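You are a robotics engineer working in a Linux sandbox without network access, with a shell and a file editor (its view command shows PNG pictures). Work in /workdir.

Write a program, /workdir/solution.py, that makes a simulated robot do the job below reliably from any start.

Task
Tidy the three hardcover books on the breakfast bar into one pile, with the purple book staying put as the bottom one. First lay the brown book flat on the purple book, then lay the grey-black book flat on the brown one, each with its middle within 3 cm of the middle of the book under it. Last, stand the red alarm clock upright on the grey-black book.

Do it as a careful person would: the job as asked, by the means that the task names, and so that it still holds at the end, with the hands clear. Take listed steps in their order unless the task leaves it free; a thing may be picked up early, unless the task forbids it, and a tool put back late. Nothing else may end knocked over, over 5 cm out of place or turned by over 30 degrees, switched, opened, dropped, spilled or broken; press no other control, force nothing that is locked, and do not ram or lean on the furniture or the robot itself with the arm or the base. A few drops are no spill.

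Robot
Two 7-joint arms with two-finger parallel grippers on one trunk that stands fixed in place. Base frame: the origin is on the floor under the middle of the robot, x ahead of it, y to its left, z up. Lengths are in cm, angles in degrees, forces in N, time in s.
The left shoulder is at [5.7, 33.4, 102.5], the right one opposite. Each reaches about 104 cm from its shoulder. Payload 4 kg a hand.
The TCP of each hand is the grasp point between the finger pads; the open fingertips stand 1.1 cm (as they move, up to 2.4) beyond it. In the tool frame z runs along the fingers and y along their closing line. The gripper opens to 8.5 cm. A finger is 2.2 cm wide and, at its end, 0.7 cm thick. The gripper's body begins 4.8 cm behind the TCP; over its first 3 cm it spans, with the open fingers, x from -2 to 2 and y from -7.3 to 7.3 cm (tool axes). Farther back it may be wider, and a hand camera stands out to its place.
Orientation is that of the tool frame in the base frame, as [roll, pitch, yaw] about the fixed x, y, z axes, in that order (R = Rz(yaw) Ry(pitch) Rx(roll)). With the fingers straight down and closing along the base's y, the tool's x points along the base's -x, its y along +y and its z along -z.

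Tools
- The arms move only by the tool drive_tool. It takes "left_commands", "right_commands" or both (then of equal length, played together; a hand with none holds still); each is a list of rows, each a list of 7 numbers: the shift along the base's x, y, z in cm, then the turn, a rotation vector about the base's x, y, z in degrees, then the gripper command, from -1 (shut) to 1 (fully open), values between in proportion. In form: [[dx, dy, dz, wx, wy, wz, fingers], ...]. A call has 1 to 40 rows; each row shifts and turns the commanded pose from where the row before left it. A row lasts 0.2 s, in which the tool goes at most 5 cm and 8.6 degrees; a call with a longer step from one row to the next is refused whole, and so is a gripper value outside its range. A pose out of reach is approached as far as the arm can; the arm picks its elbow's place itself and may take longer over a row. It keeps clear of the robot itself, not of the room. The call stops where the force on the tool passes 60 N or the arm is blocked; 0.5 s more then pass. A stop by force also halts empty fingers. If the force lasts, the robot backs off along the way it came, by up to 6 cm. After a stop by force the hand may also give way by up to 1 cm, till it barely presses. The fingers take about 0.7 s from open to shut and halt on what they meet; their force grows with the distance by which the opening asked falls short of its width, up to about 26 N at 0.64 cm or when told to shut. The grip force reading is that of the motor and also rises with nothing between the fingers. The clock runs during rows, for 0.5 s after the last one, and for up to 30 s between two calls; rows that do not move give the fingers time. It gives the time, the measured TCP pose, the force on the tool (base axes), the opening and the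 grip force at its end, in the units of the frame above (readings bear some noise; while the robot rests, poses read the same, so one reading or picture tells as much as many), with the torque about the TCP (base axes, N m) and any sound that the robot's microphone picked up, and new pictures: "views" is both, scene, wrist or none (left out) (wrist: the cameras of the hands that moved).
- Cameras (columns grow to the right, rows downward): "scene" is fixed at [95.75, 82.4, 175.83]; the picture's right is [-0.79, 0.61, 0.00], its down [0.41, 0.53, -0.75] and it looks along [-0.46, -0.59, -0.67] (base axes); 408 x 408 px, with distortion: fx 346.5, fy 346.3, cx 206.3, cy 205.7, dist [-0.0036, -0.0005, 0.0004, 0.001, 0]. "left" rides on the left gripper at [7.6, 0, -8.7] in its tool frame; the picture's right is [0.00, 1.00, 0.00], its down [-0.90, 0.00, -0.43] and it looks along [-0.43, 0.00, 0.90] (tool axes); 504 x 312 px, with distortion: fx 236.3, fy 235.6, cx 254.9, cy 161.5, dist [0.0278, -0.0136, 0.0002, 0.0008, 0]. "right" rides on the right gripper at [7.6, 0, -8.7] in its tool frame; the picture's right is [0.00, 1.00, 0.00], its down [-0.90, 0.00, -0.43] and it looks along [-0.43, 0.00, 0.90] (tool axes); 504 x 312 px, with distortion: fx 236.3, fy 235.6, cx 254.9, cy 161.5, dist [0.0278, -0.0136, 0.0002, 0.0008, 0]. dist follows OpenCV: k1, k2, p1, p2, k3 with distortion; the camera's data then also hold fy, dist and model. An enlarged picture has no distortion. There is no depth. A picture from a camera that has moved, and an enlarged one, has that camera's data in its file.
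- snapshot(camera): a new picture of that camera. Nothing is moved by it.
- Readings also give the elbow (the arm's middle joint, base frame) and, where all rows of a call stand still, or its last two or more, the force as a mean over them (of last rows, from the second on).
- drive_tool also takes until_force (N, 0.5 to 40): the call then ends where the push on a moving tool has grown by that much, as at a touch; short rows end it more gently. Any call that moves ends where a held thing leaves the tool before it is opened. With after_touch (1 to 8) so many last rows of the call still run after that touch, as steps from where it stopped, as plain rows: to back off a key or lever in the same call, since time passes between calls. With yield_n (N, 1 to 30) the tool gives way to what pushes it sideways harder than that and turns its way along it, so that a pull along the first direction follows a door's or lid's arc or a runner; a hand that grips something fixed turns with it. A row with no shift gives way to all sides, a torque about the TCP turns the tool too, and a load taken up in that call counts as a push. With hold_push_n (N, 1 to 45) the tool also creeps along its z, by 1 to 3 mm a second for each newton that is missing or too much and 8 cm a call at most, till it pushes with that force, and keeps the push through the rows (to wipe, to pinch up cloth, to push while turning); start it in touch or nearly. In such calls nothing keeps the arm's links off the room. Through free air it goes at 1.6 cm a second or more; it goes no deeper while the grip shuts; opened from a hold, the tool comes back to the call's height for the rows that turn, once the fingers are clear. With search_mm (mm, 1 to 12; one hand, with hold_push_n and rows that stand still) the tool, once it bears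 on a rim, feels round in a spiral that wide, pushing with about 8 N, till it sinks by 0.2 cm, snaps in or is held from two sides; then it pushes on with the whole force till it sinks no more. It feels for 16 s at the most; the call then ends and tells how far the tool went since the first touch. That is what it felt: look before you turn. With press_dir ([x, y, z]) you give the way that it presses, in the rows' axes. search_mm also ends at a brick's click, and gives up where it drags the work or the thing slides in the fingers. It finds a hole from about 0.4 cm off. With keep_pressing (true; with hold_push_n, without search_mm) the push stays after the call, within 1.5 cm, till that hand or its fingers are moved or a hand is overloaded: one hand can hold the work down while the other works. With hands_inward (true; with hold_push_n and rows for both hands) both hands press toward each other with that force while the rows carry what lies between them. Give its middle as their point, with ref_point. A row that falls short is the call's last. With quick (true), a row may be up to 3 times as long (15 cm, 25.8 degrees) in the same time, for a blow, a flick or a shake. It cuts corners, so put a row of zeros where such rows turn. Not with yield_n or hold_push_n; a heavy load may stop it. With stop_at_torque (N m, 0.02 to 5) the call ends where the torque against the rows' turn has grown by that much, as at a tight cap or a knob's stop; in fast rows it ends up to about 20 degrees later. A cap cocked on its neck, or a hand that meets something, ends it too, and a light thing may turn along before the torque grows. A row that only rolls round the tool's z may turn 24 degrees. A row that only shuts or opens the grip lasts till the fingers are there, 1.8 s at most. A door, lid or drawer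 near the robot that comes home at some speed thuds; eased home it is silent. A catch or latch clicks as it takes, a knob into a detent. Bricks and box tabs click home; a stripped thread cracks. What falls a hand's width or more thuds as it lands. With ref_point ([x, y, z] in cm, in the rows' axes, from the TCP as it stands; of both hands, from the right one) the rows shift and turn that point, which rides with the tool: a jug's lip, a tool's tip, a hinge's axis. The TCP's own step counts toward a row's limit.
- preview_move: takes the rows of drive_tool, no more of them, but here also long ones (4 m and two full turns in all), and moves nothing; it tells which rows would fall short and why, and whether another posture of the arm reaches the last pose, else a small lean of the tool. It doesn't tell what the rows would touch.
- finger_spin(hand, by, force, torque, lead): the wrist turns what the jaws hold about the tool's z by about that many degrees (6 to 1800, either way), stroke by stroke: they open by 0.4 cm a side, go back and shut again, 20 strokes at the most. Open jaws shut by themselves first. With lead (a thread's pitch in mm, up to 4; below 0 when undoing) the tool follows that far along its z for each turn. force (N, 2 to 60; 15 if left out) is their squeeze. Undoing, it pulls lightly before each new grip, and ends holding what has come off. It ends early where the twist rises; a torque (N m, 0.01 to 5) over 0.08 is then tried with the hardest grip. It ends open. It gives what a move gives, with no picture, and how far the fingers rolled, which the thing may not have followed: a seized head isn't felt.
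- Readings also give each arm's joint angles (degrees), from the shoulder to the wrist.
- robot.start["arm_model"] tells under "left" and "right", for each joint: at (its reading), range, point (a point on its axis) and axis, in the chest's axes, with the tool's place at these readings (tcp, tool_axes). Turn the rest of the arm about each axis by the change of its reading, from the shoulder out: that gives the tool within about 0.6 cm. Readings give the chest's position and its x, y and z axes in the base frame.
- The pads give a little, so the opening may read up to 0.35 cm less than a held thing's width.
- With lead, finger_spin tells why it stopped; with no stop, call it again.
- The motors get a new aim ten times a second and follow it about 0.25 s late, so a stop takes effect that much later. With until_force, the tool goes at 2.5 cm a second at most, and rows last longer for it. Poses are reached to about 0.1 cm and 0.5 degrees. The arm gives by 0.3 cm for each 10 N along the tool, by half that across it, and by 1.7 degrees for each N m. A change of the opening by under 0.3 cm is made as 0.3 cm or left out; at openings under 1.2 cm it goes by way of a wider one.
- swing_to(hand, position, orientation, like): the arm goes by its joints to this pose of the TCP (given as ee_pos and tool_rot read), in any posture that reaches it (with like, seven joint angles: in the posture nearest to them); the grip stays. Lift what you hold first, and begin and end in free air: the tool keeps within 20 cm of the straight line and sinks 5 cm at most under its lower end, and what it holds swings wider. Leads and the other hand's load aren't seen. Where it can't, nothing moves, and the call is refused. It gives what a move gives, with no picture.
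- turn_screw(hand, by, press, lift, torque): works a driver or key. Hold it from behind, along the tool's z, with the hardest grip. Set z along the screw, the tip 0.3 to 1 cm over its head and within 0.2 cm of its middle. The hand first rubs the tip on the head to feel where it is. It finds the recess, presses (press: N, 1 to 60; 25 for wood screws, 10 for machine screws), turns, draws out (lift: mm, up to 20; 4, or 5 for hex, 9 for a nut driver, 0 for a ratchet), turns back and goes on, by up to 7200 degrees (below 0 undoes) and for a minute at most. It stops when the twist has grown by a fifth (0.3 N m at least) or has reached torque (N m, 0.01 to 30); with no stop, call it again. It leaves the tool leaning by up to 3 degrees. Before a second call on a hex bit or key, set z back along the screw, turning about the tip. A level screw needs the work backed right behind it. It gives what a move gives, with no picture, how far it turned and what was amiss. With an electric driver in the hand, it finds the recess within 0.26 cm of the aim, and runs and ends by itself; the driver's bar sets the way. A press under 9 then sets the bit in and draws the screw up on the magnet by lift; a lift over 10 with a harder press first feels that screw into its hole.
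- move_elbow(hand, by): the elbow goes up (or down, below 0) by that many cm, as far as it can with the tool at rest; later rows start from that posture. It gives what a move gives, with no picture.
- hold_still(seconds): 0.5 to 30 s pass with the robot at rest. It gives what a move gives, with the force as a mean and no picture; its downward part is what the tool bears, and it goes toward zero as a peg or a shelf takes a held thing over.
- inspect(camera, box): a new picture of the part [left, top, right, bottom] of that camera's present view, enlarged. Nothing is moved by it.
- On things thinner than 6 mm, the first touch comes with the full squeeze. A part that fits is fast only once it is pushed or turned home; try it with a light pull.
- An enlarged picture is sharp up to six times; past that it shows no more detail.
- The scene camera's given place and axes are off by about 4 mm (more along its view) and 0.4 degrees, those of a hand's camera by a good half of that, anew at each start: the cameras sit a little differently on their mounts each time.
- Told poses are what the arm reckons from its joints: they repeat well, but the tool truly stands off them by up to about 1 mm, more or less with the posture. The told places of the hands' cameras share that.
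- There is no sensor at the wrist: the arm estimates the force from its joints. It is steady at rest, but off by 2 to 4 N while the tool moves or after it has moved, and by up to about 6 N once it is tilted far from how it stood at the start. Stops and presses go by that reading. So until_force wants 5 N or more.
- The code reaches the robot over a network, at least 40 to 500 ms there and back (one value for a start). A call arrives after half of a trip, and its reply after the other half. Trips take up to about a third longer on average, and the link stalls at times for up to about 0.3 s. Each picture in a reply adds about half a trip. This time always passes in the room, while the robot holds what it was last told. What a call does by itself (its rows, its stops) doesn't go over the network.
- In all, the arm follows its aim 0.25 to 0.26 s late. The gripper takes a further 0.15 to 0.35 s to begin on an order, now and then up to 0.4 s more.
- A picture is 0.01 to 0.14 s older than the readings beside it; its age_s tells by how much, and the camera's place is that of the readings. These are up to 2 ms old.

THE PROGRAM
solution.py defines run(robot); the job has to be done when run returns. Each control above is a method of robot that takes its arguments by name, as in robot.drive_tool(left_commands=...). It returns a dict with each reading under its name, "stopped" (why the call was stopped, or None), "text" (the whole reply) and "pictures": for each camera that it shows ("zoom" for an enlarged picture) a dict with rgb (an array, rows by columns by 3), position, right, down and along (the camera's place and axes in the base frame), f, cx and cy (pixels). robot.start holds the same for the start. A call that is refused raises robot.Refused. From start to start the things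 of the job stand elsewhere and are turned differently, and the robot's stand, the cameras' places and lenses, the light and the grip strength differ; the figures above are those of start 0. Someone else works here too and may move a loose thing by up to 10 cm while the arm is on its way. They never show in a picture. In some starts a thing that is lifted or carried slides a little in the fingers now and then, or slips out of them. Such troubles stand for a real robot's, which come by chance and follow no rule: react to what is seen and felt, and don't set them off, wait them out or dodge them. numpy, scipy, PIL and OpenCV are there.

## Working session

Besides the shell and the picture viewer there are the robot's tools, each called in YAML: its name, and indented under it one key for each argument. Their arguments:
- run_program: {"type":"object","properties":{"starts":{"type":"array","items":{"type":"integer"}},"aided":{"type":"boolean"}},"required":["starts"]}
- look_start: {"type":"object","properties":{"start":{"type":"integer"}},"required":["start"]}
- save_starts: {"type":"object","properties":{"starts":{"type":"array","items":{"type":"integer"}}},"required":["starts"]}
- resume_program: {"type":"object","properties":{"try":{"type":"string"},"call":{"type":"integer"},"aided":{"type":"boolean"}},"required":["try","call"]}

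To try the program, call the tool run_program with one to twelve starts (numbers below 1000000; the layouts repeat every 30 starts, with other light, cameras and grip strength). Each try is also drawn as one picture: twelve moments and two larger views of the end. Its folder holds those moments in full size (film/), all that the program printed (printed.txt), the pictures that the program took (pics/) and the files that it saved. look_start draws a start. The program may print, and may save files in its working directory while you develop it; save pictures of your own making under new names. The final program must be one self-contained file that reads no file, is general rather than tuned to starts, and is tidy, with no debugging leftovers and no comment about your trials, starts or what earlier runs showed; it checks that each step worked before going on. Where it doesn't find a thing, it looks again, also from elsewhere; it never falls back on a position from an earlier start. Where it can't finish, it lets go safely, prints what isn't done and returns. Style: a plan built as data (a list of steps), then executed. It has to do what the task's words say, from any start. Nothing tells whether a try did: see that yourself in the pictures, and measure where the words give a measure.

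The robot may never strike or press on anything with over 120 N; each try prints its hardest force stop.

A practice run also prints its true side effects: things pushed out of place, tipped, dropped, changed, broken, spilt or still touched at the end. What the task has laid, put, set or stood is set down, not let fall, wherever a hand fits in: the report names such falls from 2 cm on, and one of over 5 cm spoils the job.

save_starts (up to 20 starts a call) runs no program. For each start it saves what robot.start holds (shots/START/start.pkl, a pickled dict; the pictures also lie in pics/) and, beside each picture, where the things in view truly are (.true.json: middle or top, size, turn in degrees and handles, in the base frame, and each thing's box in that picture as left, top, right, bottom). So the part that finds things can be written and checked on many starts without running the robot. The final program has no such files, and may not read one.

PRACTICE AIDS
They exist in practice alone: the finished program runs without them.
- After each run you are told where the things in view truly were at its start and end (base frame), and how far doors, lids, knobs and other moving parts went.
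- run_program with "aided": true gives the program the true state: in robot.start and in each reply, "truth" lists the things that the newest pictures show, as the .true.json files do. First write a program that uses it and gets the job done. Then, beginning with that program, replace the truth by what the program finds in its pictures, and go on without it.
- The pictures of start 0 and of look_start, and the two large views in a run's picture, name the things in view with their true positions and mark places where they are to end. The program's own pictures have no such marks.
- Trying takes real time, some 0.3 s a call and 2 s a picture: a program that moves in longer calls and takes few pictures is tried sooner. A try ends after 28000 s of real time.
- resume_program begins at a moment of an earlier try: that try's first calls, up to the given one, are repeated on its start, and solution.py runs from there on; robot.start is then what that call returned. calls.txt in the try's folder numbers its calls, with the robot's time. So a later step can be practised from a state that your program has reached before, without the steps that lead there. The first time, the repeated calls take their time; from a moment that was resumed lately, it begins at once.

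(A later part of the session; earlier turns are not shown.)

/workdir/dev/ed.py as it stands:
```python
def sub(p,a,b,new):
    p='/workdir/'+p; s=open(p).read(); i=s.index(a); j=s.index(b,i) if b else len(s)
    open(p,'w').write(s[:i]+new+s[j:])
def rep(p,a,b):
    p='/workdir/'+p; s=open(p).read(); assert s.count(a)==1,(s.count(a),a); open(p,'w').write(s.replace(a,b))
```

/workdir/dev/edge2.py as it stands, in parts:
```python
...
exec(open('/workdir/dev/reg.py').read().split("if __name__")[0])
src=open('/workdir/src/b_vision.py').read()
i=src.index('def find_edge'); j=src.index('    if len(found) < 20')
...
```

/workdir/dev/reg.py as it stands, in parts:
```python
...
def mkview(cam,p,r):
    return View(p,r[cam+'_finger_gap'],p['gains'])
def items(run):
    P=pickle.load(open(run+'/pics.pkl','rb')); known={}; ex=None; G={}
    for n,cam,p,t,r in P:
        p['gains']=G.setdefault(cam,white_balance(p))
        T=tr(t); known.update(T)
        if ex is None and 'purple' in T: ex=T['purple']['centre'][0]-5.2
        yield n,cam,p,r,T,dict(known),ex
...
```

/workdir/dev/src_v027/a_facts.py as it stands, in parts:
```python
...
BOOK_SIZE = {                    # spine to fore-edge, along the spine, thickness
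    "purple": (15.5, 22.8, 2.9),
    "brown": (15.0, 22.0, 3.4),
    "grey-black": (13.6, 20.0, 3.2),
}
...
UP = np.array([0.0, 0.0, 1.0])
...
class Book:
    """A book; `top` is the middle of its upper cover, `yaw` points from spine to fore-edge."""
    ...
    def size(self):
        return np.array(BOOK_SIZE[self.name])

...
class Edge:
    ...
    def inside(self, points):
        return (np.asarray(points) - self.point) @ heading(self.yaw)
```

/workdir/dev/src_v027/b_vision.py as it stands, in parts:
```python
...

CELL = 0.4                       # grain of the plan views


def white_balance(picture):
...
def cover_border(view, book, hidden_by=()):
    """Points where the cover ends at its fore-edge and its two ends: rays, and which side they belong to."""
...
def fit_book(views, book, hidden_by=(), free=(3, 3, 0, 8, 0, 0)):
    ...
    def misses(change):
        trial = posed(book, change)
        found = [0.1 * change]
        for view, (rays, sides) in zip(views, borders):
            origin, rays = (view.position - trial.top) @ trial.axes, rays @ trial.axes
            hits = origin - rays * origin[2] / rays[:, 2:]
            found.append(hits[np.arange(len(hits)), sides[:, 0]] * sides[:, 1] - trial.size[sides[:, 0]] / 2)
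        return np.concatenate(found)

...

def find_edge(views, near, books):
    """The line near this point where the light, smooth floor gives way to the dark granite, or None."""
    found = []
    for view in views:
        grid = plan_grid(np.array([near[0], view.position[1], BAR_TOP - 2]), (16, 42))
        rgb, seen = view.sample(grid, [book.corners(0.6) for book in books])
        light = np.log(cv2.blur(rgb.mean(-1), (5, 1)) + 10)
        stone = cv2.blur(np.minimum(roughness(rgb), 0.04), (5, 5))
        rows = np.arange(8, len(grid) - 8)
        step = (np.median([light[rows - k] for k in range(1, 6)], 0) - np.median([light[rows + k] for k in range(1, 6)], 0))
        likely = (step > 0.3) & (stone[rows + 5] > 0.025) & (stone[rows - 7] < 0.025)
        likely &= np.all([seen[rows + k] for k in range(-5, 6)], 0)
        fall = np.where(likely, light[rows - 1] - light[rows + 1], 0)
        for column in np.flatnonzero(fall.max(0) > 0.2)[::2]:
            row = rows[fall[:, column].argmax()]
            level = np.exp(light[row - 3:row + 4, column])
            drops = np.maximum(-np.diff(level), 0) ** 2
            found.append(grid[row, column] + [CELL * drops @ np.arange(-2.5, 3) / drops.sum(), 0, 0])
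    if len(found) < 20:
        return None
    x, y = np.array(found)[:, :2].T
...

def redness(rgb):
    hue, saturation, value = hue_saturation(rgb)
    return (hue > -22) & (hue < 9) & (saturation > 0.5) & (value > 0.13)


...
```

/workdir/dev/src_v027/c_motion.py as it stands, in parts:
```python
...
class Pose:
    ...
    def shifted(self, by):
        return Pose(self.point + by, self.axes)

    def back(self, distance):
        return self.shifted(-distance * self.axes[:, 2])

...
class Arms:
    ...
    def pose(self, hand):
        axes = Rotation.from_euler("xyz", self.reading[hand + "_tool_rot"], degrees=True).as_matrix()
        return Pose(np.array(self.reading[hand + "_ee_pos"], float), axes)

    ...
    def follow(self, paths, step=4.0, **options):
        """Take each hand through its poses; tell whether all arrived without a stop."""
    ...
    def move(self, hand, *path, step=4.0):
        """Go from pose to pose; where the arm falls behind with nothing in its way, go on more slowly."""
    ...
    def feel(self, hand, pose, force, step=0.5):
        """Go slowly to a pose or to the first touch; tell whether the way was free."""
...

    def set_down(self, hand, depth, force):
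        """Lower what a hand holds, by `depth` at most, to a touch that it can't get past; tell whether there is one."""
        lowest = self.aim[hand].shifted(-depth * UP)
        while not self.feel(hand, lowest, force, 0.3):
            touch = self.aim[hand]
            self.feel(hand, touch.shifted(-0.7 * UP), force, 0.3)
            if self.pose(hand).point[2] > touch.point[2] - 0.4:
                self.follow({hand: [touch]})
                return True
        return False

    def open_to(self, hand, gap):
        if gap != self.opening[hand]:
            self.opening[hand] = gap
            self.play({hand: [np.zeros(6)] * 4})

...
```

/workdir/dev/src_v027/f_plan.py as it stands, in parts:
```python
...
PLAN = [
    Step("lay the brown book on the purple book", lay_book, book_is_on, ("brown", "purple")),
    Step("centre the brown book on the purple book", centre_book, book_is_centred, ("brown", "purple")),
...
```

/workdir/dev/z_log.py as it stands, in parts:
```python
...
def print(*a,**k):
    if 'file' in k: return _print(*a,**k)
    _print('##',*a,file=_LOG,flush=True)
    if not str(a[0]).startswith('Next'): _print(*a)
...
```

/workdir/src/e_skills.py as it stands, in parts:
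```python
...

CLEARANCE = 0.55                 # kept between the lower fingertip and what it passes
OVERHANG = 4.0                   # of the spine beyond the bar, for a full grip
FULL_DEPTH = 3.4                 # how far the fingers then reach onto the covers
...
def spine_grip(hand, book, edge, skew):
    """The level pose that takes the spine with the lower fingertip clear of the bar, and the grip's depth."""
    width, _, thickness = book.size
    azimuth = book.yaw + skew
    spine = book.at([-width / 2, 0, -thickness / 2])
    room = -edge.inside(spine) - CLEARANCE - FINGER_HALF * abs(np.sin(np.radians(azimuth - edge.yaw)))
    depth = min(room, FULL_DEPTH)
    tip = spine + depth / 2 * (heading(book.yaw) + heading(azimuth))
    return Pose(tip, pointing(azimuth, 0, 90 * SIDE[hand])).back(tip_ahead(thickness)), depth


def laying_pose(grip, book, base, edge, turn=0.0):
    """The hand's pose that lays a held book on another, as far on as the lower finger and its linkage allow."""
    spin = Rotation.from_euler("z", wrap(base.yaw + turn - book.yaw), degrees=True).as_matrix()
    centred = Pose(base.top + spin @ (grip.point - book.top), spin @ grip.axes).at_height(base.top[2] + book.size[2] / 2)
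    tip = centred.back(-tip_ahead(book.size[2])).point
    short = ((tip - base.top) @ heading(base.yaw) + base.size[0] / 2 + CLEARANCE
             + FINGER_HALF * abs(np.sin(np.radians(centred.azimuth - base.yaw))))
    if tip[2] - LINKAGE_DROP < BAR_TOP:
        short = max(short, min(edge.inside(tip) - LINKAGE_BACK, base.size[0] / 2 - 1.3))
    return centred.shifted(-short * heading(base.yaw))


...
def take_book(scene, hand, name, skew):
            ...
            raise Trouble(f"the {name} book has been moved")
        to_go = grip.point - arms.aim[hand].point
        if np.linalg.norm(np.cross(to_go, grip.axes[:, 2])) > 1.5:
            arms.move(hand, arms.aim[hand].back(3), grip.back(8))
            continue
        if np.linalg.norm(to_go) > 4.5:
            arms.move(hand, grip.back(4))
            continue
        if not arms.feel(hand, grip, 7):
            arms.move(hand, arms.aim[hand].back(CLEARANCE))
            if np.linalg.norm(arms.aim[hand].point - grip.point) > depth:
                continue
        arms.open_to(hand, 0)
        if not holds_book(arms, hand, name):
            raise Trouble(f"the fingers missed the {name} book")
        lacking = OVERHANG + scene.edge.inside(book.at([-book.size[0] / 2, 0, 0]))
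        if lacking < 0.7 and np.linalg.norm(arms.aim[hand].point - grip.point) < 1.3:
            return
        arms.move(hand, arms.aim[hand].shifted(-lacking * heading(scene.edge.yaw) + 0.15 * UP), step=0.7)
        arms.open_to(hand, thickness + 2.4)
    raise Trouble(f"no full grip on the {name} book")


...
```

View /tmp/m.png

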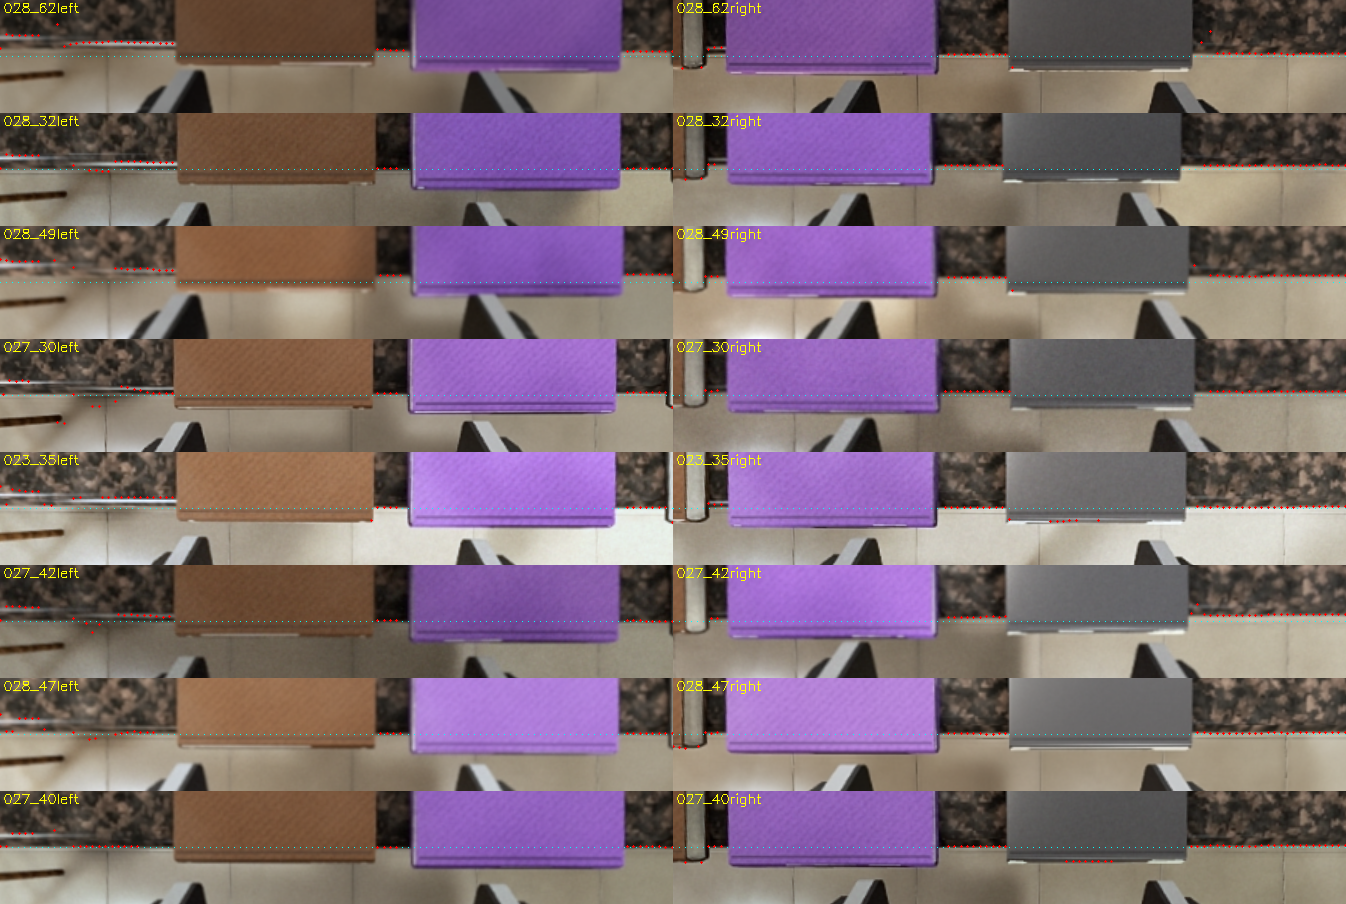

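```bash
cd /workdir; cat > dev/bloom.py <<'E'
import sys
exec(open('/workdir/dev/reg.py').read().split("if __name__")[0])
def one(run):
    L=list(items(run))[:4]
    if len(L)<4: return []
    known=L[3][5]; out=[]
    for k,vi in(('brown',2),('purple',2),('purple',3),('grey-black',3)):
        if k not in known: continue
        v=mkview(*L[vi][1:4]); b=Book(k,np.array(known[k]['centre'])+[0,0,BOOK_SIZE[k][2]/2])
        rays,sides=cover_border(v,b); hits=v.position+rays-b.top
        m=hits[np.arange(len(hits)),sides[:,0]]*sides[:,1]-b.size[sides[:,0]]/2
        out.append((k+str(vi),[np.median(m[(sides==s).all(1)]) if (sides==s).all(1).any() else np.nan for s in((0,1),(1,1),(1,-1))]))
    return out
if __name__=='__main__':
    runs=[r for a in sys.argv[1:] for r in sorted(glob.glob('/workdir/runs/'+a))]
    with Pool() as pool: R=sum(pool.map(one,runs,1),[])
    for k in sorted({r[0] for r in R}):
        A=np.array([r[1] for r in R if r[0]==k]); print(k,len(A),np.nanmedian(A,0),np.nanstd(A,0))
E
python3 dev/bloom.py '027*' '028*' '023*'; grep -h "take_book>feel" runs/02[378]*/log.txt | grep -c STOP;  grep -h "take_book>feel" runs/02[378]*/log.txt | wc -l; grep "take_book>feel" runs/02[378]*/log.txt | grep STOP | grep -v start62 | cut -c1-140
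```

```text
brown2 36 [0.15 0.1  0.  ] [0.23 0.19 0.19]
grey-black3 36 [0.22 0.1  0.02] [0.21 0.15 0.25]
purple2 36 [0.1  0.38 0.01] [0.24 0.21 0.35]
purple3 36 [0.2  0.1  0.13] [0.22 0.31 0.19]
23
181
runs/027_start37/log.txt:79 t=137.5 lay_book>take_book>feel left n=9 p=[50.17, -26.66, 93.06] r=[-89.8, 0.1, -90.5] F=[0.2, 0.0, -0.6] gap=5
runs/028_start49/log.txt:17 t=34.7 lay_book>take_book>feel right n=9 p=[63.93, 33.66, 93.24] r=[89.9, -0.2, 120.3] F=[0.2, -4.7, 0.9] gap=5.
runs/028_start49/log.txt:23 t=44.1 lay_book>take_book>feel right n=5 p=[63.91, 34.02, 93.22] r=[90.0, 0.0, 120.1] F=[0.9, -1.6, -0.1] gap=5.
```

```bash
cd /workdir; cat > dev/edge3.py <<'E'
import sys
exec(open('/workdir/dev/reg.py').read().split("if __name__")[0])
src=open('/workdir/src/b_vision.py').read()
i=src.index('def find_edge'); j=src.index('def redness'); base=src[i:j]
VAR={'now':base,
 'r30':base.replace('(16, 42)','(16, 30)'),
 'r34':base.replace('(16, 42)','(16, 34)'),
 'tol.25':base.replace('< 0.4\n','< 0.25\n'),
 'glint':base.replace("        fall = np","        likely &= np.max([light[rows - k] for k in range(0, 4)], 0) < light[rows - 6] + 0.1\n        fall = np"),
 'glint2':base.replace("        fall = np","        likely &= np.ptp([light[rows - k] for k in range(2, 8)], axis=0) < 0.2\n        fall = np"),
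 'glint3':base.replace("        fall = np","        likely &= np.ptp([light[rows - k] for k in range(2, 8)], axis=0) < 0.12\n        fall = np"),
}
FN={}
for k,s in VAR.items():
    g=dict(globals()); exec(s,g); FN[k]=g['find_edge']
def one(run):
    L=list(items(run))[:4]
    if len(L)<4: return None
    known=L[3][5]
    if 'purple' not in known: return None
    V=[mkview(x[1],x[2],x[3]) for x in L[2:4]]
    t=np.array(known['purple']['centre'])+[0,0,1.45]; p=Book('purple',t); out={}
    for k,f in FN.items():
        e=f(V,p.top-[12,0,0],[p])
        out[k]=[np.nan]*3 if e is None else [5.3-e.inside(np.array([t[0],t[1]+dy,0])) for dy in (27,0,-29)]
    return out
if __name__=='__main__':
    runs={r.split('start')[1]:r for r in sorted(glob.glob('/workdir/runs/02[0-9]*')) if glob.glob(r+'/pics.pkl') and 'lay the brown' in open(r+'/log.txt').read()[:6000]}
    with Pool() as pool: R=[r for r in pool.map(one,list(runs.values()),1) if r]
    for k in FN:
        A=np.array([r[k] for r in R]); print(k,len(A),'nan',np.isnan(A[:,0]).sum(),np.nanmean(A,0),np.nanstd(A,0),np.nanmax(A,0),np.nanmin(A,0))
E
python3 dev/edge3.py
```

```text
now 37 nan 0 [0.15 0.12 0.09] [0.31 0.21 0.17] [1.07 0.85 0.63] [-0.29 -0.12 -0.14]
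r30 37 nan 0 [0.28 0.17 0.07] [0.31 0.22 0.19] [1.06 0.77 0.47] [-0.31 -0.15 -0.24]
r34 37 nan 0 [0.27 0.18 0.09] [0.3  0.22 0.19] [1.05 0.8  0.54] [-0.26 -0.12 -0.17]
tol.25 37 nan 0 [0.09 0.09 0.09] [0.21 0.19 0.2 ] [0.54 0.54 0.55] [-0.36 -0.18 -0.19]
glint 37 nan 0 [0.14 0.11 0.09] [0.25 0.19 0.18] [1.05 0.85 0.64] [-0.24 -0.12 -0.14]
glint2 37 nan 0 [0.05 0.06 0.08] [0.21 0.17 0.17] [0.66 0.61 0.57] [-0.29 -0.13 -0.16]
glint3 37 nan 0 [0.03 0.05 0.07] [0.21 0.16 0.17] [0.68 0.63 0.58] [-0.39 -0.14 -0.15]
```

```bash
cd /workdir; python3 - <<'E'
exec(open('dev/ed.py').read())
rep('src/b_vision.py',"        fall = np.where(likely","        likely &= np.ptp([light[rows - k] for k in range(2, 8)], axis=0) < 0.2      # no glint on the rim\n        fall = np.where(likely")
rep('src/b_vision.py',"CELL = 0.4                       # grain of the plan views\n","CELL = 0.4                       # grain of the plan views\nBLUR = 0.13                      # by how much a cover's colour spreads past its border\n")
rep('src/b_vision.py',"* sides[:, 1] - trial.size[sides[:, 0]] / 2)","* sides[:, 1] - trial.size[sides[:, 0]] / 2 - BLUR)")
sub('src/c_motion.py',"    def set_down(","    def open_to(",'''    def bear_on(self, hand, pose, force):
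        """Go slowly toward a pose, up to a touch that the hand can't get past; tell whether there is one."""
        way = pose.point - self.aim[hand].point
        way /= max(np.linalg.norm(way), 0.1)
        for _ in range(8):
            if self.feel(hand, pose, force, 0.3):
                break
            touch = self.aim[hand]
            self.feel(hand, touch.shifted(0.7 * way), force, 0.3)
            if (self.pose(hand).point - touch.point) @ way < 0.4:
                self.follow({hand: [touch]})
                return True
        return False

    def set_down(self, hand, depth, force):
        """Lower what a hand holds, by `depth` at most; tell whether something bears it."""
        return self.bear_on(hand, self.aim[hand].shifted(-depth * UP), force)

''')
rep('src/e_skills.py','''        if not arms.feel(hand, grip, 7):
            arms.move(hand, arms.aim[hand].back(CLEARANCE))
            if np.linalg.norm(arms.aim[hand].point - grip.point) > depth:
                continue
''','''        if arms.bear_on(hand, grip, 7):
            arms.move(hand, arms.aim[hand].back(BAR_CLEARANCE))
''')
rep('src/e_skills.py',"grip.point) < 1.3:\n            return","grip.point) < 2.2:\n            return")
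rep('src/e_skills.py',"CLEARANCE = 0.55                 # kept between the lower fingertip and what it passes\n","BAR_CLEARANCE = 0.55             # kept between the lower fingertip and the bar's front\nPILE_CLEARANCE = 0.8             # and between it and the spine of the book below\n")
rep('src/e_skills.py',"-edge.inside(spine) - CLEARANCE","-edge.inside(spine) - BAR_CLEARANCE")
rep('src/e_skills.py',"base.size[0] / 2 + CLEARANCE","base.size[0] / 2 + PILE_CLEARANCE")
E
grep -n CLEARANCE src/*.py; sh dev/build.sh; grep -n "^##\|TRUTH\|set_down\|open_to" runs/028_start49/log.txt | cut -c1-200
```

```text
src/e_skills.py:5:BAR_CLEARANCE = 0.55             # kept between the lower fingertip and the bar's front
src/e_skills.py:6:PILE_CLEARANCE = 0.8             # and between it and the spine of the book below
src/e_skills.py:22:    room = -edge.inside(spine) - BAR_CLEARANCE - FINGER_HALF * abs(np.sin(np.radians(azimuth - edge.yaw)))
src/e_skills.py:33:    short = ((tip - base.top) @ heading(base.yaw) + base.size[0] / 2 + PILE_CLEARANCE
src/e_skills.py:139:            arms.move(hand, arms.aim[hand].back(BAR_CLEARANCE))
1249 solution.py
5:4 snap left ['first_look', 'views_from', 'view'] TRUTH brown=[71.8, 34.5, 93.2] yaw-46.0 tilt90 z[91.5, 94.9] purple=[71.5, 7.6, 93.0] yaw0.0 tilt90 z[91.5, 94.4] grey-black=[71.0, -22.0, 93.1] yaw0
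19:## Next: lay the brown book on the purple book
29:19 t=38.3 lay_book>take_book>open_to right n=4 p=[63.5, 33.29, 93.23] r=[89.8, -0.1, 120.3] F=[1.8, -4.2, 2.3] gap=3.34 q=[64, 69, 10, 72, 142, 52, -75] 
31:21 t=42.0 lay_book>take_book>open_to right n=4 p=[61.82, 33.33, 93.45] r=[90.0, 0.0, 120.1] F=[2.0, -5.4, 0.3] gap=5.85 q=[65, 68, 10, 74, 140, 54, -74] 
32:22 snap left ['lay_book', 'take_book', 'view'] TRUTH brown=[70.1, 34.5, 93.2] yaw-27.0 tilt90 z[91.5, 94.9]
36:25 t=47.4 lay_book>take_book>open_to right n=4 p=[63.43, 33.85, 93.21] r=[90.0, 0.0, 120.1] F=[0.7, -4.8, 1.5] gap=3.34 q=[64, 70, 10, 70, 141, 52, -74] 
40:29 snap left ['bring_book', 'aim_book', 'view'] TRUTH brown=[70.1, 31.7, 98.1] yaw25.0 tilt90 z[96.4, 99.8]
46:34 snap left ['bring_book', 'aim_book', 'view'] TRUTH brown=[68.3, 7.3, 98.2] yaw33.0 tilt90 z[96.5, 99.9]
48:35 t=60.9 lay_book>set_down>feel right n=10 p=[61.72, 6.64, 96.82] r=[89.4, 0.0, 120.1] F=[0.1, -4.9, -2.5] gap=3.34 q=[48, 54, 11, 120, 169, 82, -98] STOP  the force on the tool changed by as much
49:36 t=62.5 lay_book>set_down>feel right n=3 p=[61.6, 6.64, 96.64] r=[89.0, 0.1, 120.1] F=[-0.9, -4.8, 0.5] gap=3.34 q=[48, 54, 11, 120, 169, 83, -97] STOP  the force on the tool changed by as much a
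50:37 t=63.2 lay_book>set_down right n=1 p=[61.68, 6.64, 96.73] r=[89.5, -0.1, 120.1] F=[-0.8, -4.4, -1.4] gap=3.34 q=[48, 54, 11, 120, 169, 82, -97] 
51:38 t=65.7 lay_book>open_to right n=4 p=[61.88, 6.76, 97.31] r=[88.7, -0.1, 120.1] F=[4.8, -1.8, 4.7] gap=5.36 q=[48, 53, 11, 119, 169, 82, -97] 
57:43 snap left ['survey', 'views_from', 'view'] TRUTH brown=[67.3, 6.9, 96.1] yaw-16.0 tilt90 z[94.4, 97.8]
63:## Next: centre the brown book on the purple book
74:54 snap left ['survey', 'views_from', 'view'] TRUTH brown=[72.4, 6.7, 96.1] yaw7.0 tilt90 z[94.4, 97.8]
80:## Next: lay the grey-black book on the brown book
89:62 t=103.6 lay_book>take_book>open_to left n=4 p=[63.97, -21.81, 93.06] r=[-89.8, -0.1, -89.9] F=[-0.3, 1.4, 1.4] gap=3.15 q=[65, 71, 2, 66, 109, 72, -51] 
91:64 t=106.6 lay_book>take_book>open_to left n=4 p=[61.94, -21.75, 93.14] r=[-89.8, -0.1, -90.0] F=[0.6, -0.1, 0.0] gap=5.62 q=[66, 70, 0, 69, 109, 74, -52] 
92:65 snap right ['lay_book', 'take_book', 'view'] TRUTH grey-black=[69.0, -22.0, 93.1] yaw0.0 tilt90 z[91.5, 94.7]
95:67 t=110.4 lay_book>take_book>open_to left n=4 p=[63.91, -21.69, 93.07] r=[-89.7, -0.2, -90.4] F=[-0.1, 0.8, 0.4] gap=3.15 q=[64, 71, 1, 67, 110, 72, -52] 
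97:69 snap right ['bring_book', 'aim_book', 'view'] TRUTH grey-black=[69.0, -21.9, 101.3] yaw177.0 tilt90 z[99.6, 103.0]
103:74 snap right ['bring_book', 'aim_book', 'view'] TRUTH grey-black=[68.0, 6.7, 101.3] yaw175.0 tilt90 z[99.6, 103.0]
105:75 t=123.1 lay_book>set_down>feel left n=10 p=[62.68, 7.17, 100.02] r=[-89.7, -0.1, -90.3] F=[1.6, 0.5, -3.5] gap=3.15 q=[49, 48, 6, 123, 135, 80, -86] STOP  the force on the tool changed by as mu
106:76 t=124.5 lay_book>set_down>feel left n=3 p=[62.66, 7.17, 100.01] r=[-89.3, -0.2, -90.3] F=[1.3, 0.4, -2.0] gap=3.15 q=[49, 48, 6, 123, 135, 81, -87] STOP  the force on the tool changed by as muc
107:77 t=125.3 lay_book>set_down left n=1 p=[62.68, 7.17, 100.02] r=[-89.7, -0.1, -90.4] F=[1.2, -0.1, -2.6] gap=3.15 q=[49, 48, 6, 123, 135, 80, -86] 
108:78 t=127.3 lay_book>open_to left n=4 p=[62.68, 7.16, 99.99] r=[-89.7, -0.1, -90.4] F=[-0.4, 1.4, -1.5] gap=5.24 q=[49, 48, 6, 123, 135, 80, -86] 
114:83 snap left ['survey', 'views_from', 'view'] TRUTH grey-black=[67.7, 6.8, 99.4] yaw2.0 tilt90 z[97.8, 101.0]
120:## Next: centre the grey-black book on the brown book
131:94 snap left ['survey', 'views_from', 'view'] TRUTH grey-black=[73.0, 6.9, 99.4] yaw11.0 tilt90 z[97.8, 101.0]
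137:## Next: turn the alarm clock's handle toward a hand
146:102 t=164.8 turn_clock>take_handle>open_to left n=4 p=[88.68, -1.23, 106.47] r=[179.0, -70.2, -19.0] F=[0.4, -1.9, 0.2] gap=0.34 q=[31, 50, 16, 66, 39, -6, -51] 
148:104 t=171.2 turn_clock>open_to left n=4 p=[88.8, -1.1, 106.46] r=[-180.0, -70.3, -40.2] F=[-0.1, -1.4, 2.0] gap=8.47 q=[-8, 68, -68, 58, 72, 15, -14] 
156:111 snap left ['survey', 'views_from', 'view'] TRUTH clock=[89.4, -1.3, 99.1] yaw140.0 tilt4 z[91.3, 107.0]
162:## Next: stand the alarm clock on the grey-black book
177:122 t=201.5 hook_clock>take_handle>open_to right n=4 p=[89.12, -1.25, 107.05] r=[108.2, 0.1, 124.7] F=[1.8, -2.7, 1.6] gap=0.34 q=[-3, 56, -40, 63, 59, 0, 65] 
180:125 snap left ['stand_clock', 'view'] TRUTH clock=[73.1, 6.7, 110.1] yaw135.0 tilt4 z[102.0, 118.2]
182:126 t=209.4 stand_clock>set_down>feel right n=9 p=[73.14, 6.24, 116.53] r=[108.2, -0.2, 124.7] F=[1.8, -3.2, 1.1] gap=0.34 q=[28, 28, 1, 87, 48, -10, 44] STOP  the force on the tool changed by as 
183:127 t=210.7 stand_clock>set_down>feel right n=3 p=[73.09, 6.19, 116.53] r=[108.0, -0.2, 124.7] F=[1.4, -4.3, 2.5] gap=0.34 q=[29, 28, 2, 87, 47, -10, 45] STOP  the force on the tool changed by as 
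184:128 t=211.5 stand_clock>set_down right n=1 p=[73.09, 6.19, 116.53] r=[108.0, -0.2, 124.7] F=[1.4, -4.4, 2.4] gap=0.34 q=[29, 28, 2, 87, 47, -10, 45] 
186:130 t=215.3 stand_clock>unhook_clock>open_to right n=4 p=[73.78, 6.94, 116.62] r=[108.0, -0.2, 124.7] F=[0.1, -2.5, 1.3] gap=1.79 q=[28, 30, 1, 85, 48, -9, 44] 
188:132 snap right ['stand_clock', 'unhook_clock', 'view'] TRUTH clock=[73.4, 7.4, 108.6] yaw134.0 tilt4 z[100.7, 116.4]
200:## Done: the books are piled and the clock stands on them.
```

View /workdir/runs/028_start49/film.png

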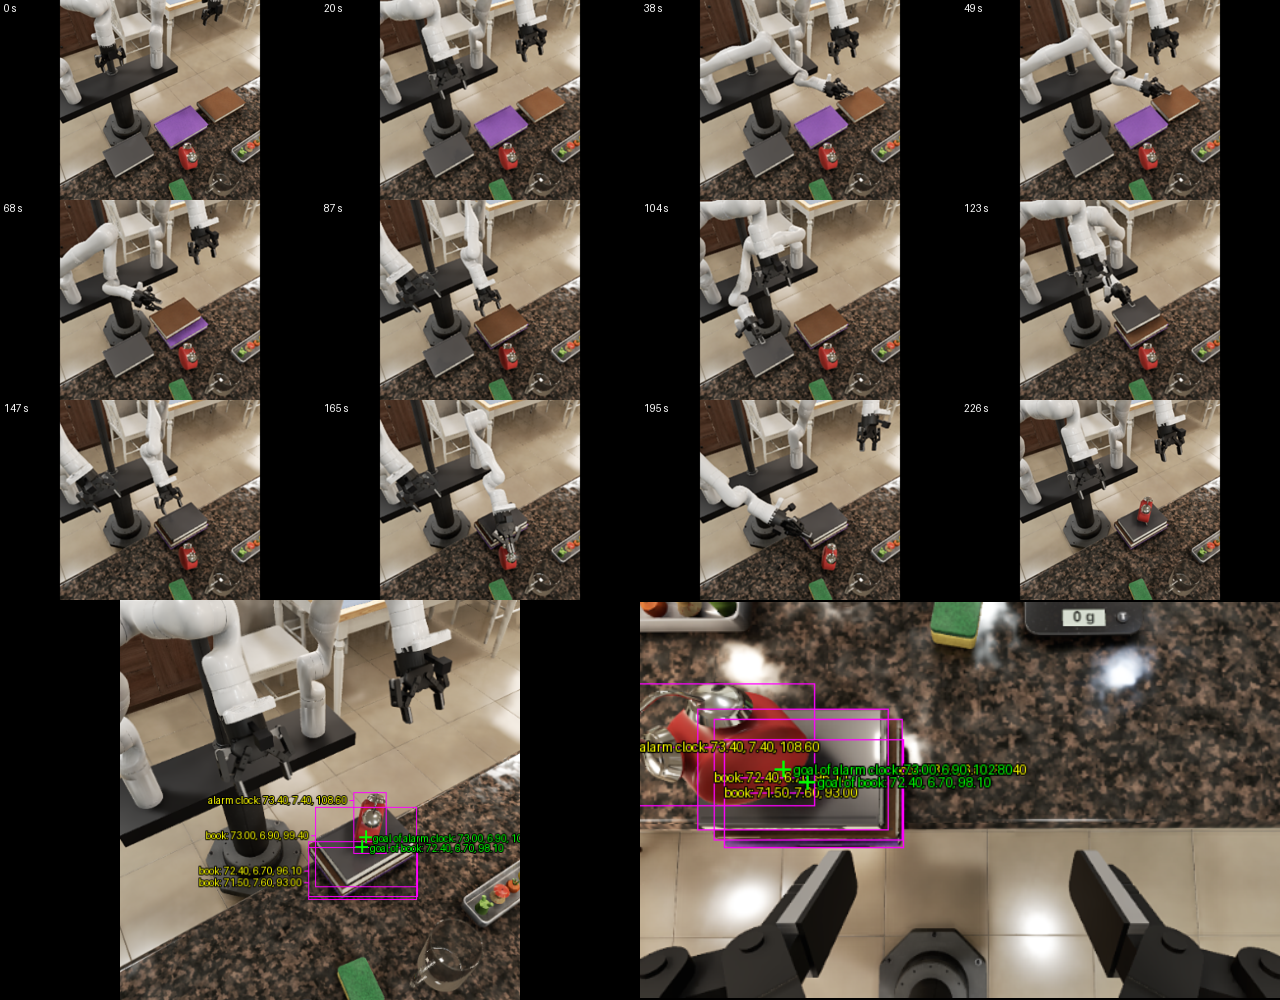

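run_program:
  starts: [49,62,64,65,66,67,68,69,70,71,72,73]
  aided: true

```text
start 49: the program ran to its end; ended at 209 s after 126 calls; force stops 0; side effects: none; picture: runs/029_start49/film.png
truly, at the start (base frame, cm): book middle [71.8, 34.5, 93.2], turned -46.0 degrees; book middle [71.5, 7.6, 93.0], turned 0.0 degrees; book middle [71.0, -22.0, 93.1], turned 0.0 degrees; alarm clock middle [88.8, -1.6, 99.1], turned 165.0 degrees
truly, at the end (base frame, cm): book middle [69.9, 32.9, 93.2], turned -26.0 degrees; book middle [71.5, 7.6, 93.0], turned 0.0 degrees; book middle [71.0, -22.0, 93.1], turned 0.0 degrees; alarm clock middle [88.8, -1.6, 99.1], turned 165.0 degrees
Trouble: the brown book has been moved
Trouble: the left hand did not get where it was sent
Trouble: the right hand did not get where it was sent
Trouble: the right hand did not get where it was sent
Trouble: the right hand did not get where it was sent
Trouble: the right hand did not get where it was sent
Not done: lay the brown book on the purple book
Not done: centre the brown book on the purple book
Not done: lay the grey-black book on the brown book
Not done: centre the grey-black book on the brown book
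Not done: turn the alarm clock's handle toward a hand
Not done: stand the alarm clock on the grey-black book

start 62: the program ran to its end; ended at 334 s after 170 calls; force stops 0; side effects: none; picture: runs/029_start62/film.png
truly, at the start (base frame, cm): book middle [66.8, 29.5, 93.2], turned -46.0 degrees; book middle [66.5, 2.6, 93.0], turned 0.0 degrees; book middle [66.0, -27.0, 93.1], turned 0.0 degrees; alarm clock middle [84.2, -4.7, 99.1], turned 5.0 degrees
truly, at the end (base frame, cm): book middle [67.1, 2.4, 96.1], turned -5.0 degrees; book middle [66.5, 2.6, 93.0], turned -1.0 degrees; book middle [67.3, 2.9, 99.4], turned -5.0 degrees; alarm clock middle [67.9, 2.8, 108.6], turned 49.0 degrees
truly, parts that move: kitchen scale tare button slides from 0 (shut) to 2 (open) mm: -0 at the start, -0 to -0 on the way, -0 at the end; kitchen faucet tap lever turns from 0 (shut) to 40 (open) degrees: -0 at the start, -0 to -0 on the way, -0 at the end; kitchen faucet spout turns from 0 (shut) to 60 (open) degrees: 40 at the start, 40 to 40 on the way, 40 at the end
Trouble: the brown book has been moved
Done: the books are piled and the clock stands on them.

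start 64: the program ran to its end; ended at 206 s after 116 calls; force stops 0; side effects: none; picture: runs/029_start64/film.png
truly, at the start (base frame, cm): book middle [61.8, 24.5, 93.2], turned -46.0 degrees; book middle [61.5, -2.4, 93.0], turned 0.0 degrees; book middle [61.0, -32.0, 93.1], turned 0.0 degrees; alarm clock middle [76.4, 6.3, 99.1], turned -126.0 degrees
truly, at the end (base frame, cm): book middle [61.2, -2.1, 96.1], turned 0.0 degrees; book middle [61.5, -2.4, 93.0], turned -1.0 degrees; book middle [60.9, -2.3, 99.4], turned 0.0 degrees; alarm clock middle [60.4, -2.2, 108.6], turned -125.0 degrees
truly, parts that move: kitchen scale tare button slides from 0 (shut) to 2 (open) mm: -0 at the start, -0 to -0 on the way, -0 at the end
Done: the books are piled and the clock stands on them.

start 65: the program ran to its end; ended at 215 s after 116 calls; force stops 0; side effects: none; picture: runs/029_start65/film.png
truly, at the start (base frame, cm): book middle [61.8, 34.5, 93.2], turned -46.0 degrees; book middle [61.5, 7.6, 93.0], turned 0.0 degrees; book middle [61.0, -22.0, 93.1], turned 0.0 degrees; alarm clock middle [75.9, -10.4, 99.1], turned 165.0 degrees
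truly, at the end (base frame, cm): book middle [61.8, 7.6, 96.1], turned 1.0 degrees; book middle [61.5, 7.6, 93.0], turned 0.0 degrees; book middle [62.0, 7.5, 99.4], turned 2.0 degrees; alarm clock middle [61.8, 7.5, 108.6], turned 162.0 degrees
truly, parts that move: kitchen scale tare button slides from 0 (shut) to 2 (open) mm: -0 at the start, -0 to -0 on the way, -0 at the end; kitchen faucet tap lever turns from 0 (shut) to 40 (open) degrees: -0 at the start, -0 to -0 on the way, -0 at the end
Done: the books are piled and the clock stands on them.

start 66: the program ran to its end; ended at 288 s after 159 calls; force stops 0; side effects: none; picture: runs/029_start66/film.png
truly, at the start (base frame, cm): book middle [66.8, 34.5, 93.2], turned -46.0 degrees; book middle [66.5, 7.6, 93.0], turned 0.0 degrees; book middle [66.0, -22.0, 93.1], turned 0.0 degrees; alarm clock middle [81.6, 20.0, 99.1], turned 158.0 degrees
truly, at the end (base frame, cm): book middle [66.6, 7.5, 96.1], turned 3.0 degrees; book middle [66.5, 7.6, 93.0], turned 1.0 degrees; book middle [66.4, 6.9, 99.4], turned 1.0 degrees; alarm clock middle [66.8, 7.8, 108.6], turned 115.0 degrees
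truly, parts that move: kitchen scale tare button slides from 0 (shut) to 2 (open) mm: -0 at the start, -0 to -0 on the way, -0 at the end
Trouble: the grey-black book has slipped in the fingers
Done: the books are piled and the clock stands on them.

start 67: the program ran to its end; ended at 274 s after 171 calls; force stops 0; side effects: alarm clock tipped; picture: runs/029_start67/film.png
truly, at the start (base frame, cm): book middle [61.8, 29.5, 93.2], turned -46.0 degrees; book middle [61.5, 2.6, 93.0], turned 0.0 degrees; book middle [61.0, -27.0, 93.1], turned 0.0 degrees; alarm clock middle [77.6, 23.9, 99.1], turned 26.0 degrees
truly, at the end (base frame, cm): book middle [61.8, 2.5, 96.1], turned -11.0 degrees; book middle [61.5, 2.5, 93.0], turned -5.0 degrees; book middle [61.6, 2.2, 99.4], turned -18.0 degrees; alarm clock middle [56.8, 10.9, 103.7], turned 27.0 degrees
truly, parts that move: kitchen scale tare button slides from 0 (shut) to 2 (open) mm: -0 at the start, -0 to -0 on the way, -0 at the end
Trouble: the brown book has slipped in the fingers
Trouble: the brown book has been moved
Trouble: the clock has fallen over
Trouble: the clock has fallen over
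Trouble: the clock has fallen over
Trouble: the clock has fallen over
Not done: turn the alarm clock's handle toward a hand
Not done: stand the alarm clock on the grey-black book

start 68: the program ran to its end; ended at 218 s after 135 calls; force stops 0; side effects: none; picture: runs/029_start68/film.png
truly, at the start (base frame, cm): book middle [71.8, 24.5, 93.2], turned -46.0 degrees; book middle [71.5, -2.4, 93.0], turned 0.0 degrees; book middle [71.0, -32.0, 93.1], turned 0.0 degrees; alarm clock middle [90.4, -10.4, 99.1], turned -21.0 degrees
truly, at the end (base frame, cm): book middle [71.9, -2.5, 96.1], turned -4.0 degrees; book middle [71.5, -2.4, 93.0], turned -1.0 degrees; book middle [72.2, -2.3, 99.4], turned -6.0 degrees; alarm clock middle [72.2, -1.6, 108.6], turned -42.0 degrees
truly, parts that move: kitchen scale tare button slides from 0 (shut) to 2 (open) mm: -0 at the start, -0 to -0 on the way, -0 at the end; kitchen faucet tap lever turns from 0 (shut) to 40 (open) degrees: -0 at the start, -0 to -0 on the way, -0 at the end; kitchen faucet spout turns from 0 (shut) to 60 (open) degrees: 40 at the start, 40 to 40 on the way, 40 at the end
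Done: the books are piled and the clock stands on them.

start 69: the program ran to its end; ended at 232 s after 142 calls; force stops 0; side effects: none; picture: runs/029_start69/film.png
truly, at the start (base frame, cm): book middle [71.8, 34.5, 93.2], turned -46.0 degrees; book middle [71.5, 7.6, 93.0], turned 0.0 degrees; book middle [71.0, -22.0, 93.1], turned 0.0 degrees; alarm clock middle [86.3, 1.8, 99.1], turned -31.0 degrees
truly, at the end (base frame, cm): book middle [71.9, 7.7, 96.1], turned 2.0 degrees; book middle [71.5, 7.6, 93.0], turned 0.0 degrees; book middle [72.0, 7.5, 99.4], turned 3.0 degrees; alarm clock middle [71.2, 7.0, 108.6], turned -31.0 degrees
truly, parts that move: kitchen scale tare button slides from 0 (shut) to 2 (open) mm: -0 at the start, -0 to -0 on the way, -0 at the end; kitchen faucet tap lever turns from 0 (shut) to 40 (open) degrees: -0 at the start, -0 to -0 on the way, -0 at the end
Trouble: the brown book has slipped in the fingers
Done: the books are piled and the clock stands on them.

start 70: the program ran to its end; ended at 230 s after 115 calls; force stops 0; side effects: none; picture: runs/029_start70/film.png
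truly, at the start (base frame, cm): book middle [66.8, 29.5, 93.2], turned -46.0 degrees; book middle [66.5, 2.6, 93.0], turned 0.0 degrees; book middle [66.0, -27.0, 93.1], turned 0.0 degrees; alarm clock middle [80.0, -21.9, 99.1], turned 61.0 degrees
truly, at the end (base frame, cm): book middle [66.3, 2.6, 96.1], turned 0.0 degrees; book middle [66.5, 2.6, 93.0], turned 0.0 degrees; book middle [66.1, 2.6, 99.4], turned 0.0 degrees; alarm clock middle [65.9, 2.5, 108.6], turned 64.0 degrees
truly, parts that move: kitchen scale tare button slides from 0 (shut) to 2 (open) mm: -0 at the start, -0 to -0 on the way, -0 at the end; kitchen faucet tap lever turns from 0 (shut) to 40 (open) degrees: -0 at the start, -0 to -0 on the way, -0 at the end
Done: the books are piled and the clock stands on them.

start 71: the program ran to its end; ended at 234 s after 120 calls; force stops 0; side effects: none; picture: runs/029_start71/film.png
truly, at the start (base frame, cm): book middle [66.8, 24.5, 93.2], turned -46.0 degrees; book middle [66.5, -2.4, 93.0], turned 0.0 degrees; book middle [66.0, -32.0, 93.1], turned 0.0 degrees; alarm clock middle [80.3, -18.5, 99.1], turned -65.0 degrees
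truly, at the end (base frame, cm): book middle [66.5, -2.7, 96.1], turned -2.0 degrees; book middle [66.5, -2.4, 93.0], turned 0.0 degrees; book middle [66.6, -2.4, 99.4], turned -2.0 degrees; alarm clock middle [65.9, -2.1, 108.6], turned -68.0 degrees
truly, parts that move: kitchen scale tare button slides from 0 (shut) to 2 (open) mm: -0 at the start, -0 to -0 on the way, -0 at the end; kitchen faucet tap lever turns from 0 (shut) to 40 (open) degrees: -0 at the start, -0 to -0 on the way, -0 at the end
Done: the books are piled and the clock stands on them.

start 72: the program ran to its end; ended at 221 s after 116 calls; force stops 0; side effects: none; picture: runs/029_start72/film.png
truly, at the start (base frame, cm): book middle [61.8, 29.5, 93.2], turned -46.0 degrees; book middle [61.5, 2.6, 93.0], turned 0.0 degrees; book middle [61.0, -27.0, 93.1], turned 0.0 degrees; alarm clock middle [76.1, 14.6, 99.1], turned -151.0 degrees
truly, at the end (base frame, cm): book middle [61.3, 2.6, 96.1], turned 3.0 degrees; book middle [61.5, 2.6, 93.0], turned 1.0 degrees; book middle [61.8, 2.3, 99.4], turned 3.0 degrees; alarm clock middle [62.0, 2.4, 108.6], turned -149.0 degrees
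truly, parts that move: kitchen scale tare button slides from 0 (shut) to 2 (open) mm: -0 at the start, -0 to -0 on the way, -0 at the end
Done: the books are piled and the clock stands on them.

start 73: the program ran to its end; ended at 223 s after 118 calls; force stops 0; side effects: none; picture: runs/029_start73/film.png
truly, at the start (base frame, cm): book middle [66.8, 34.5, 93.2], turned -46.0 degrees; book middle [66.5, 7.6, 93.0], turned 0.0 degrees; book middle [66.0, -22.0, 93.1], turned 0.0 degrees; alarm clock middle [84.4, -0.8, 99.1], turned -162.0 degrees
truly, at the end (base frame, cm): book middle [66.6, 7.7, 96.1], turned 1.0 degrees; book middle [66.5, 7.6, 93.0], turned 0.0 degrees; book middle [66.8, 7.4, 99.4], turned 1.0 degrees; alarm clock middle [66.1, 7.8, 108.6], turned -148.0 degrees
truly, parts that move: kitchen scale tare button slides from 0 (shut) to 2 (open) mm: -0 at the start, -0 to -0 on the way, -0 at the end; kitchen faucet tap lever turns from 0 (shut) to 40 (open) degrees: -0 at the start, -0 to -0 on the way, -0 at the end; kitchen faucet spout turns from 0 (shut) to 60 (open) degrees: 40 at the start, 40 to 40 on the way, 40 at the end
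Done: the books are piled and the clock stands on them.
```

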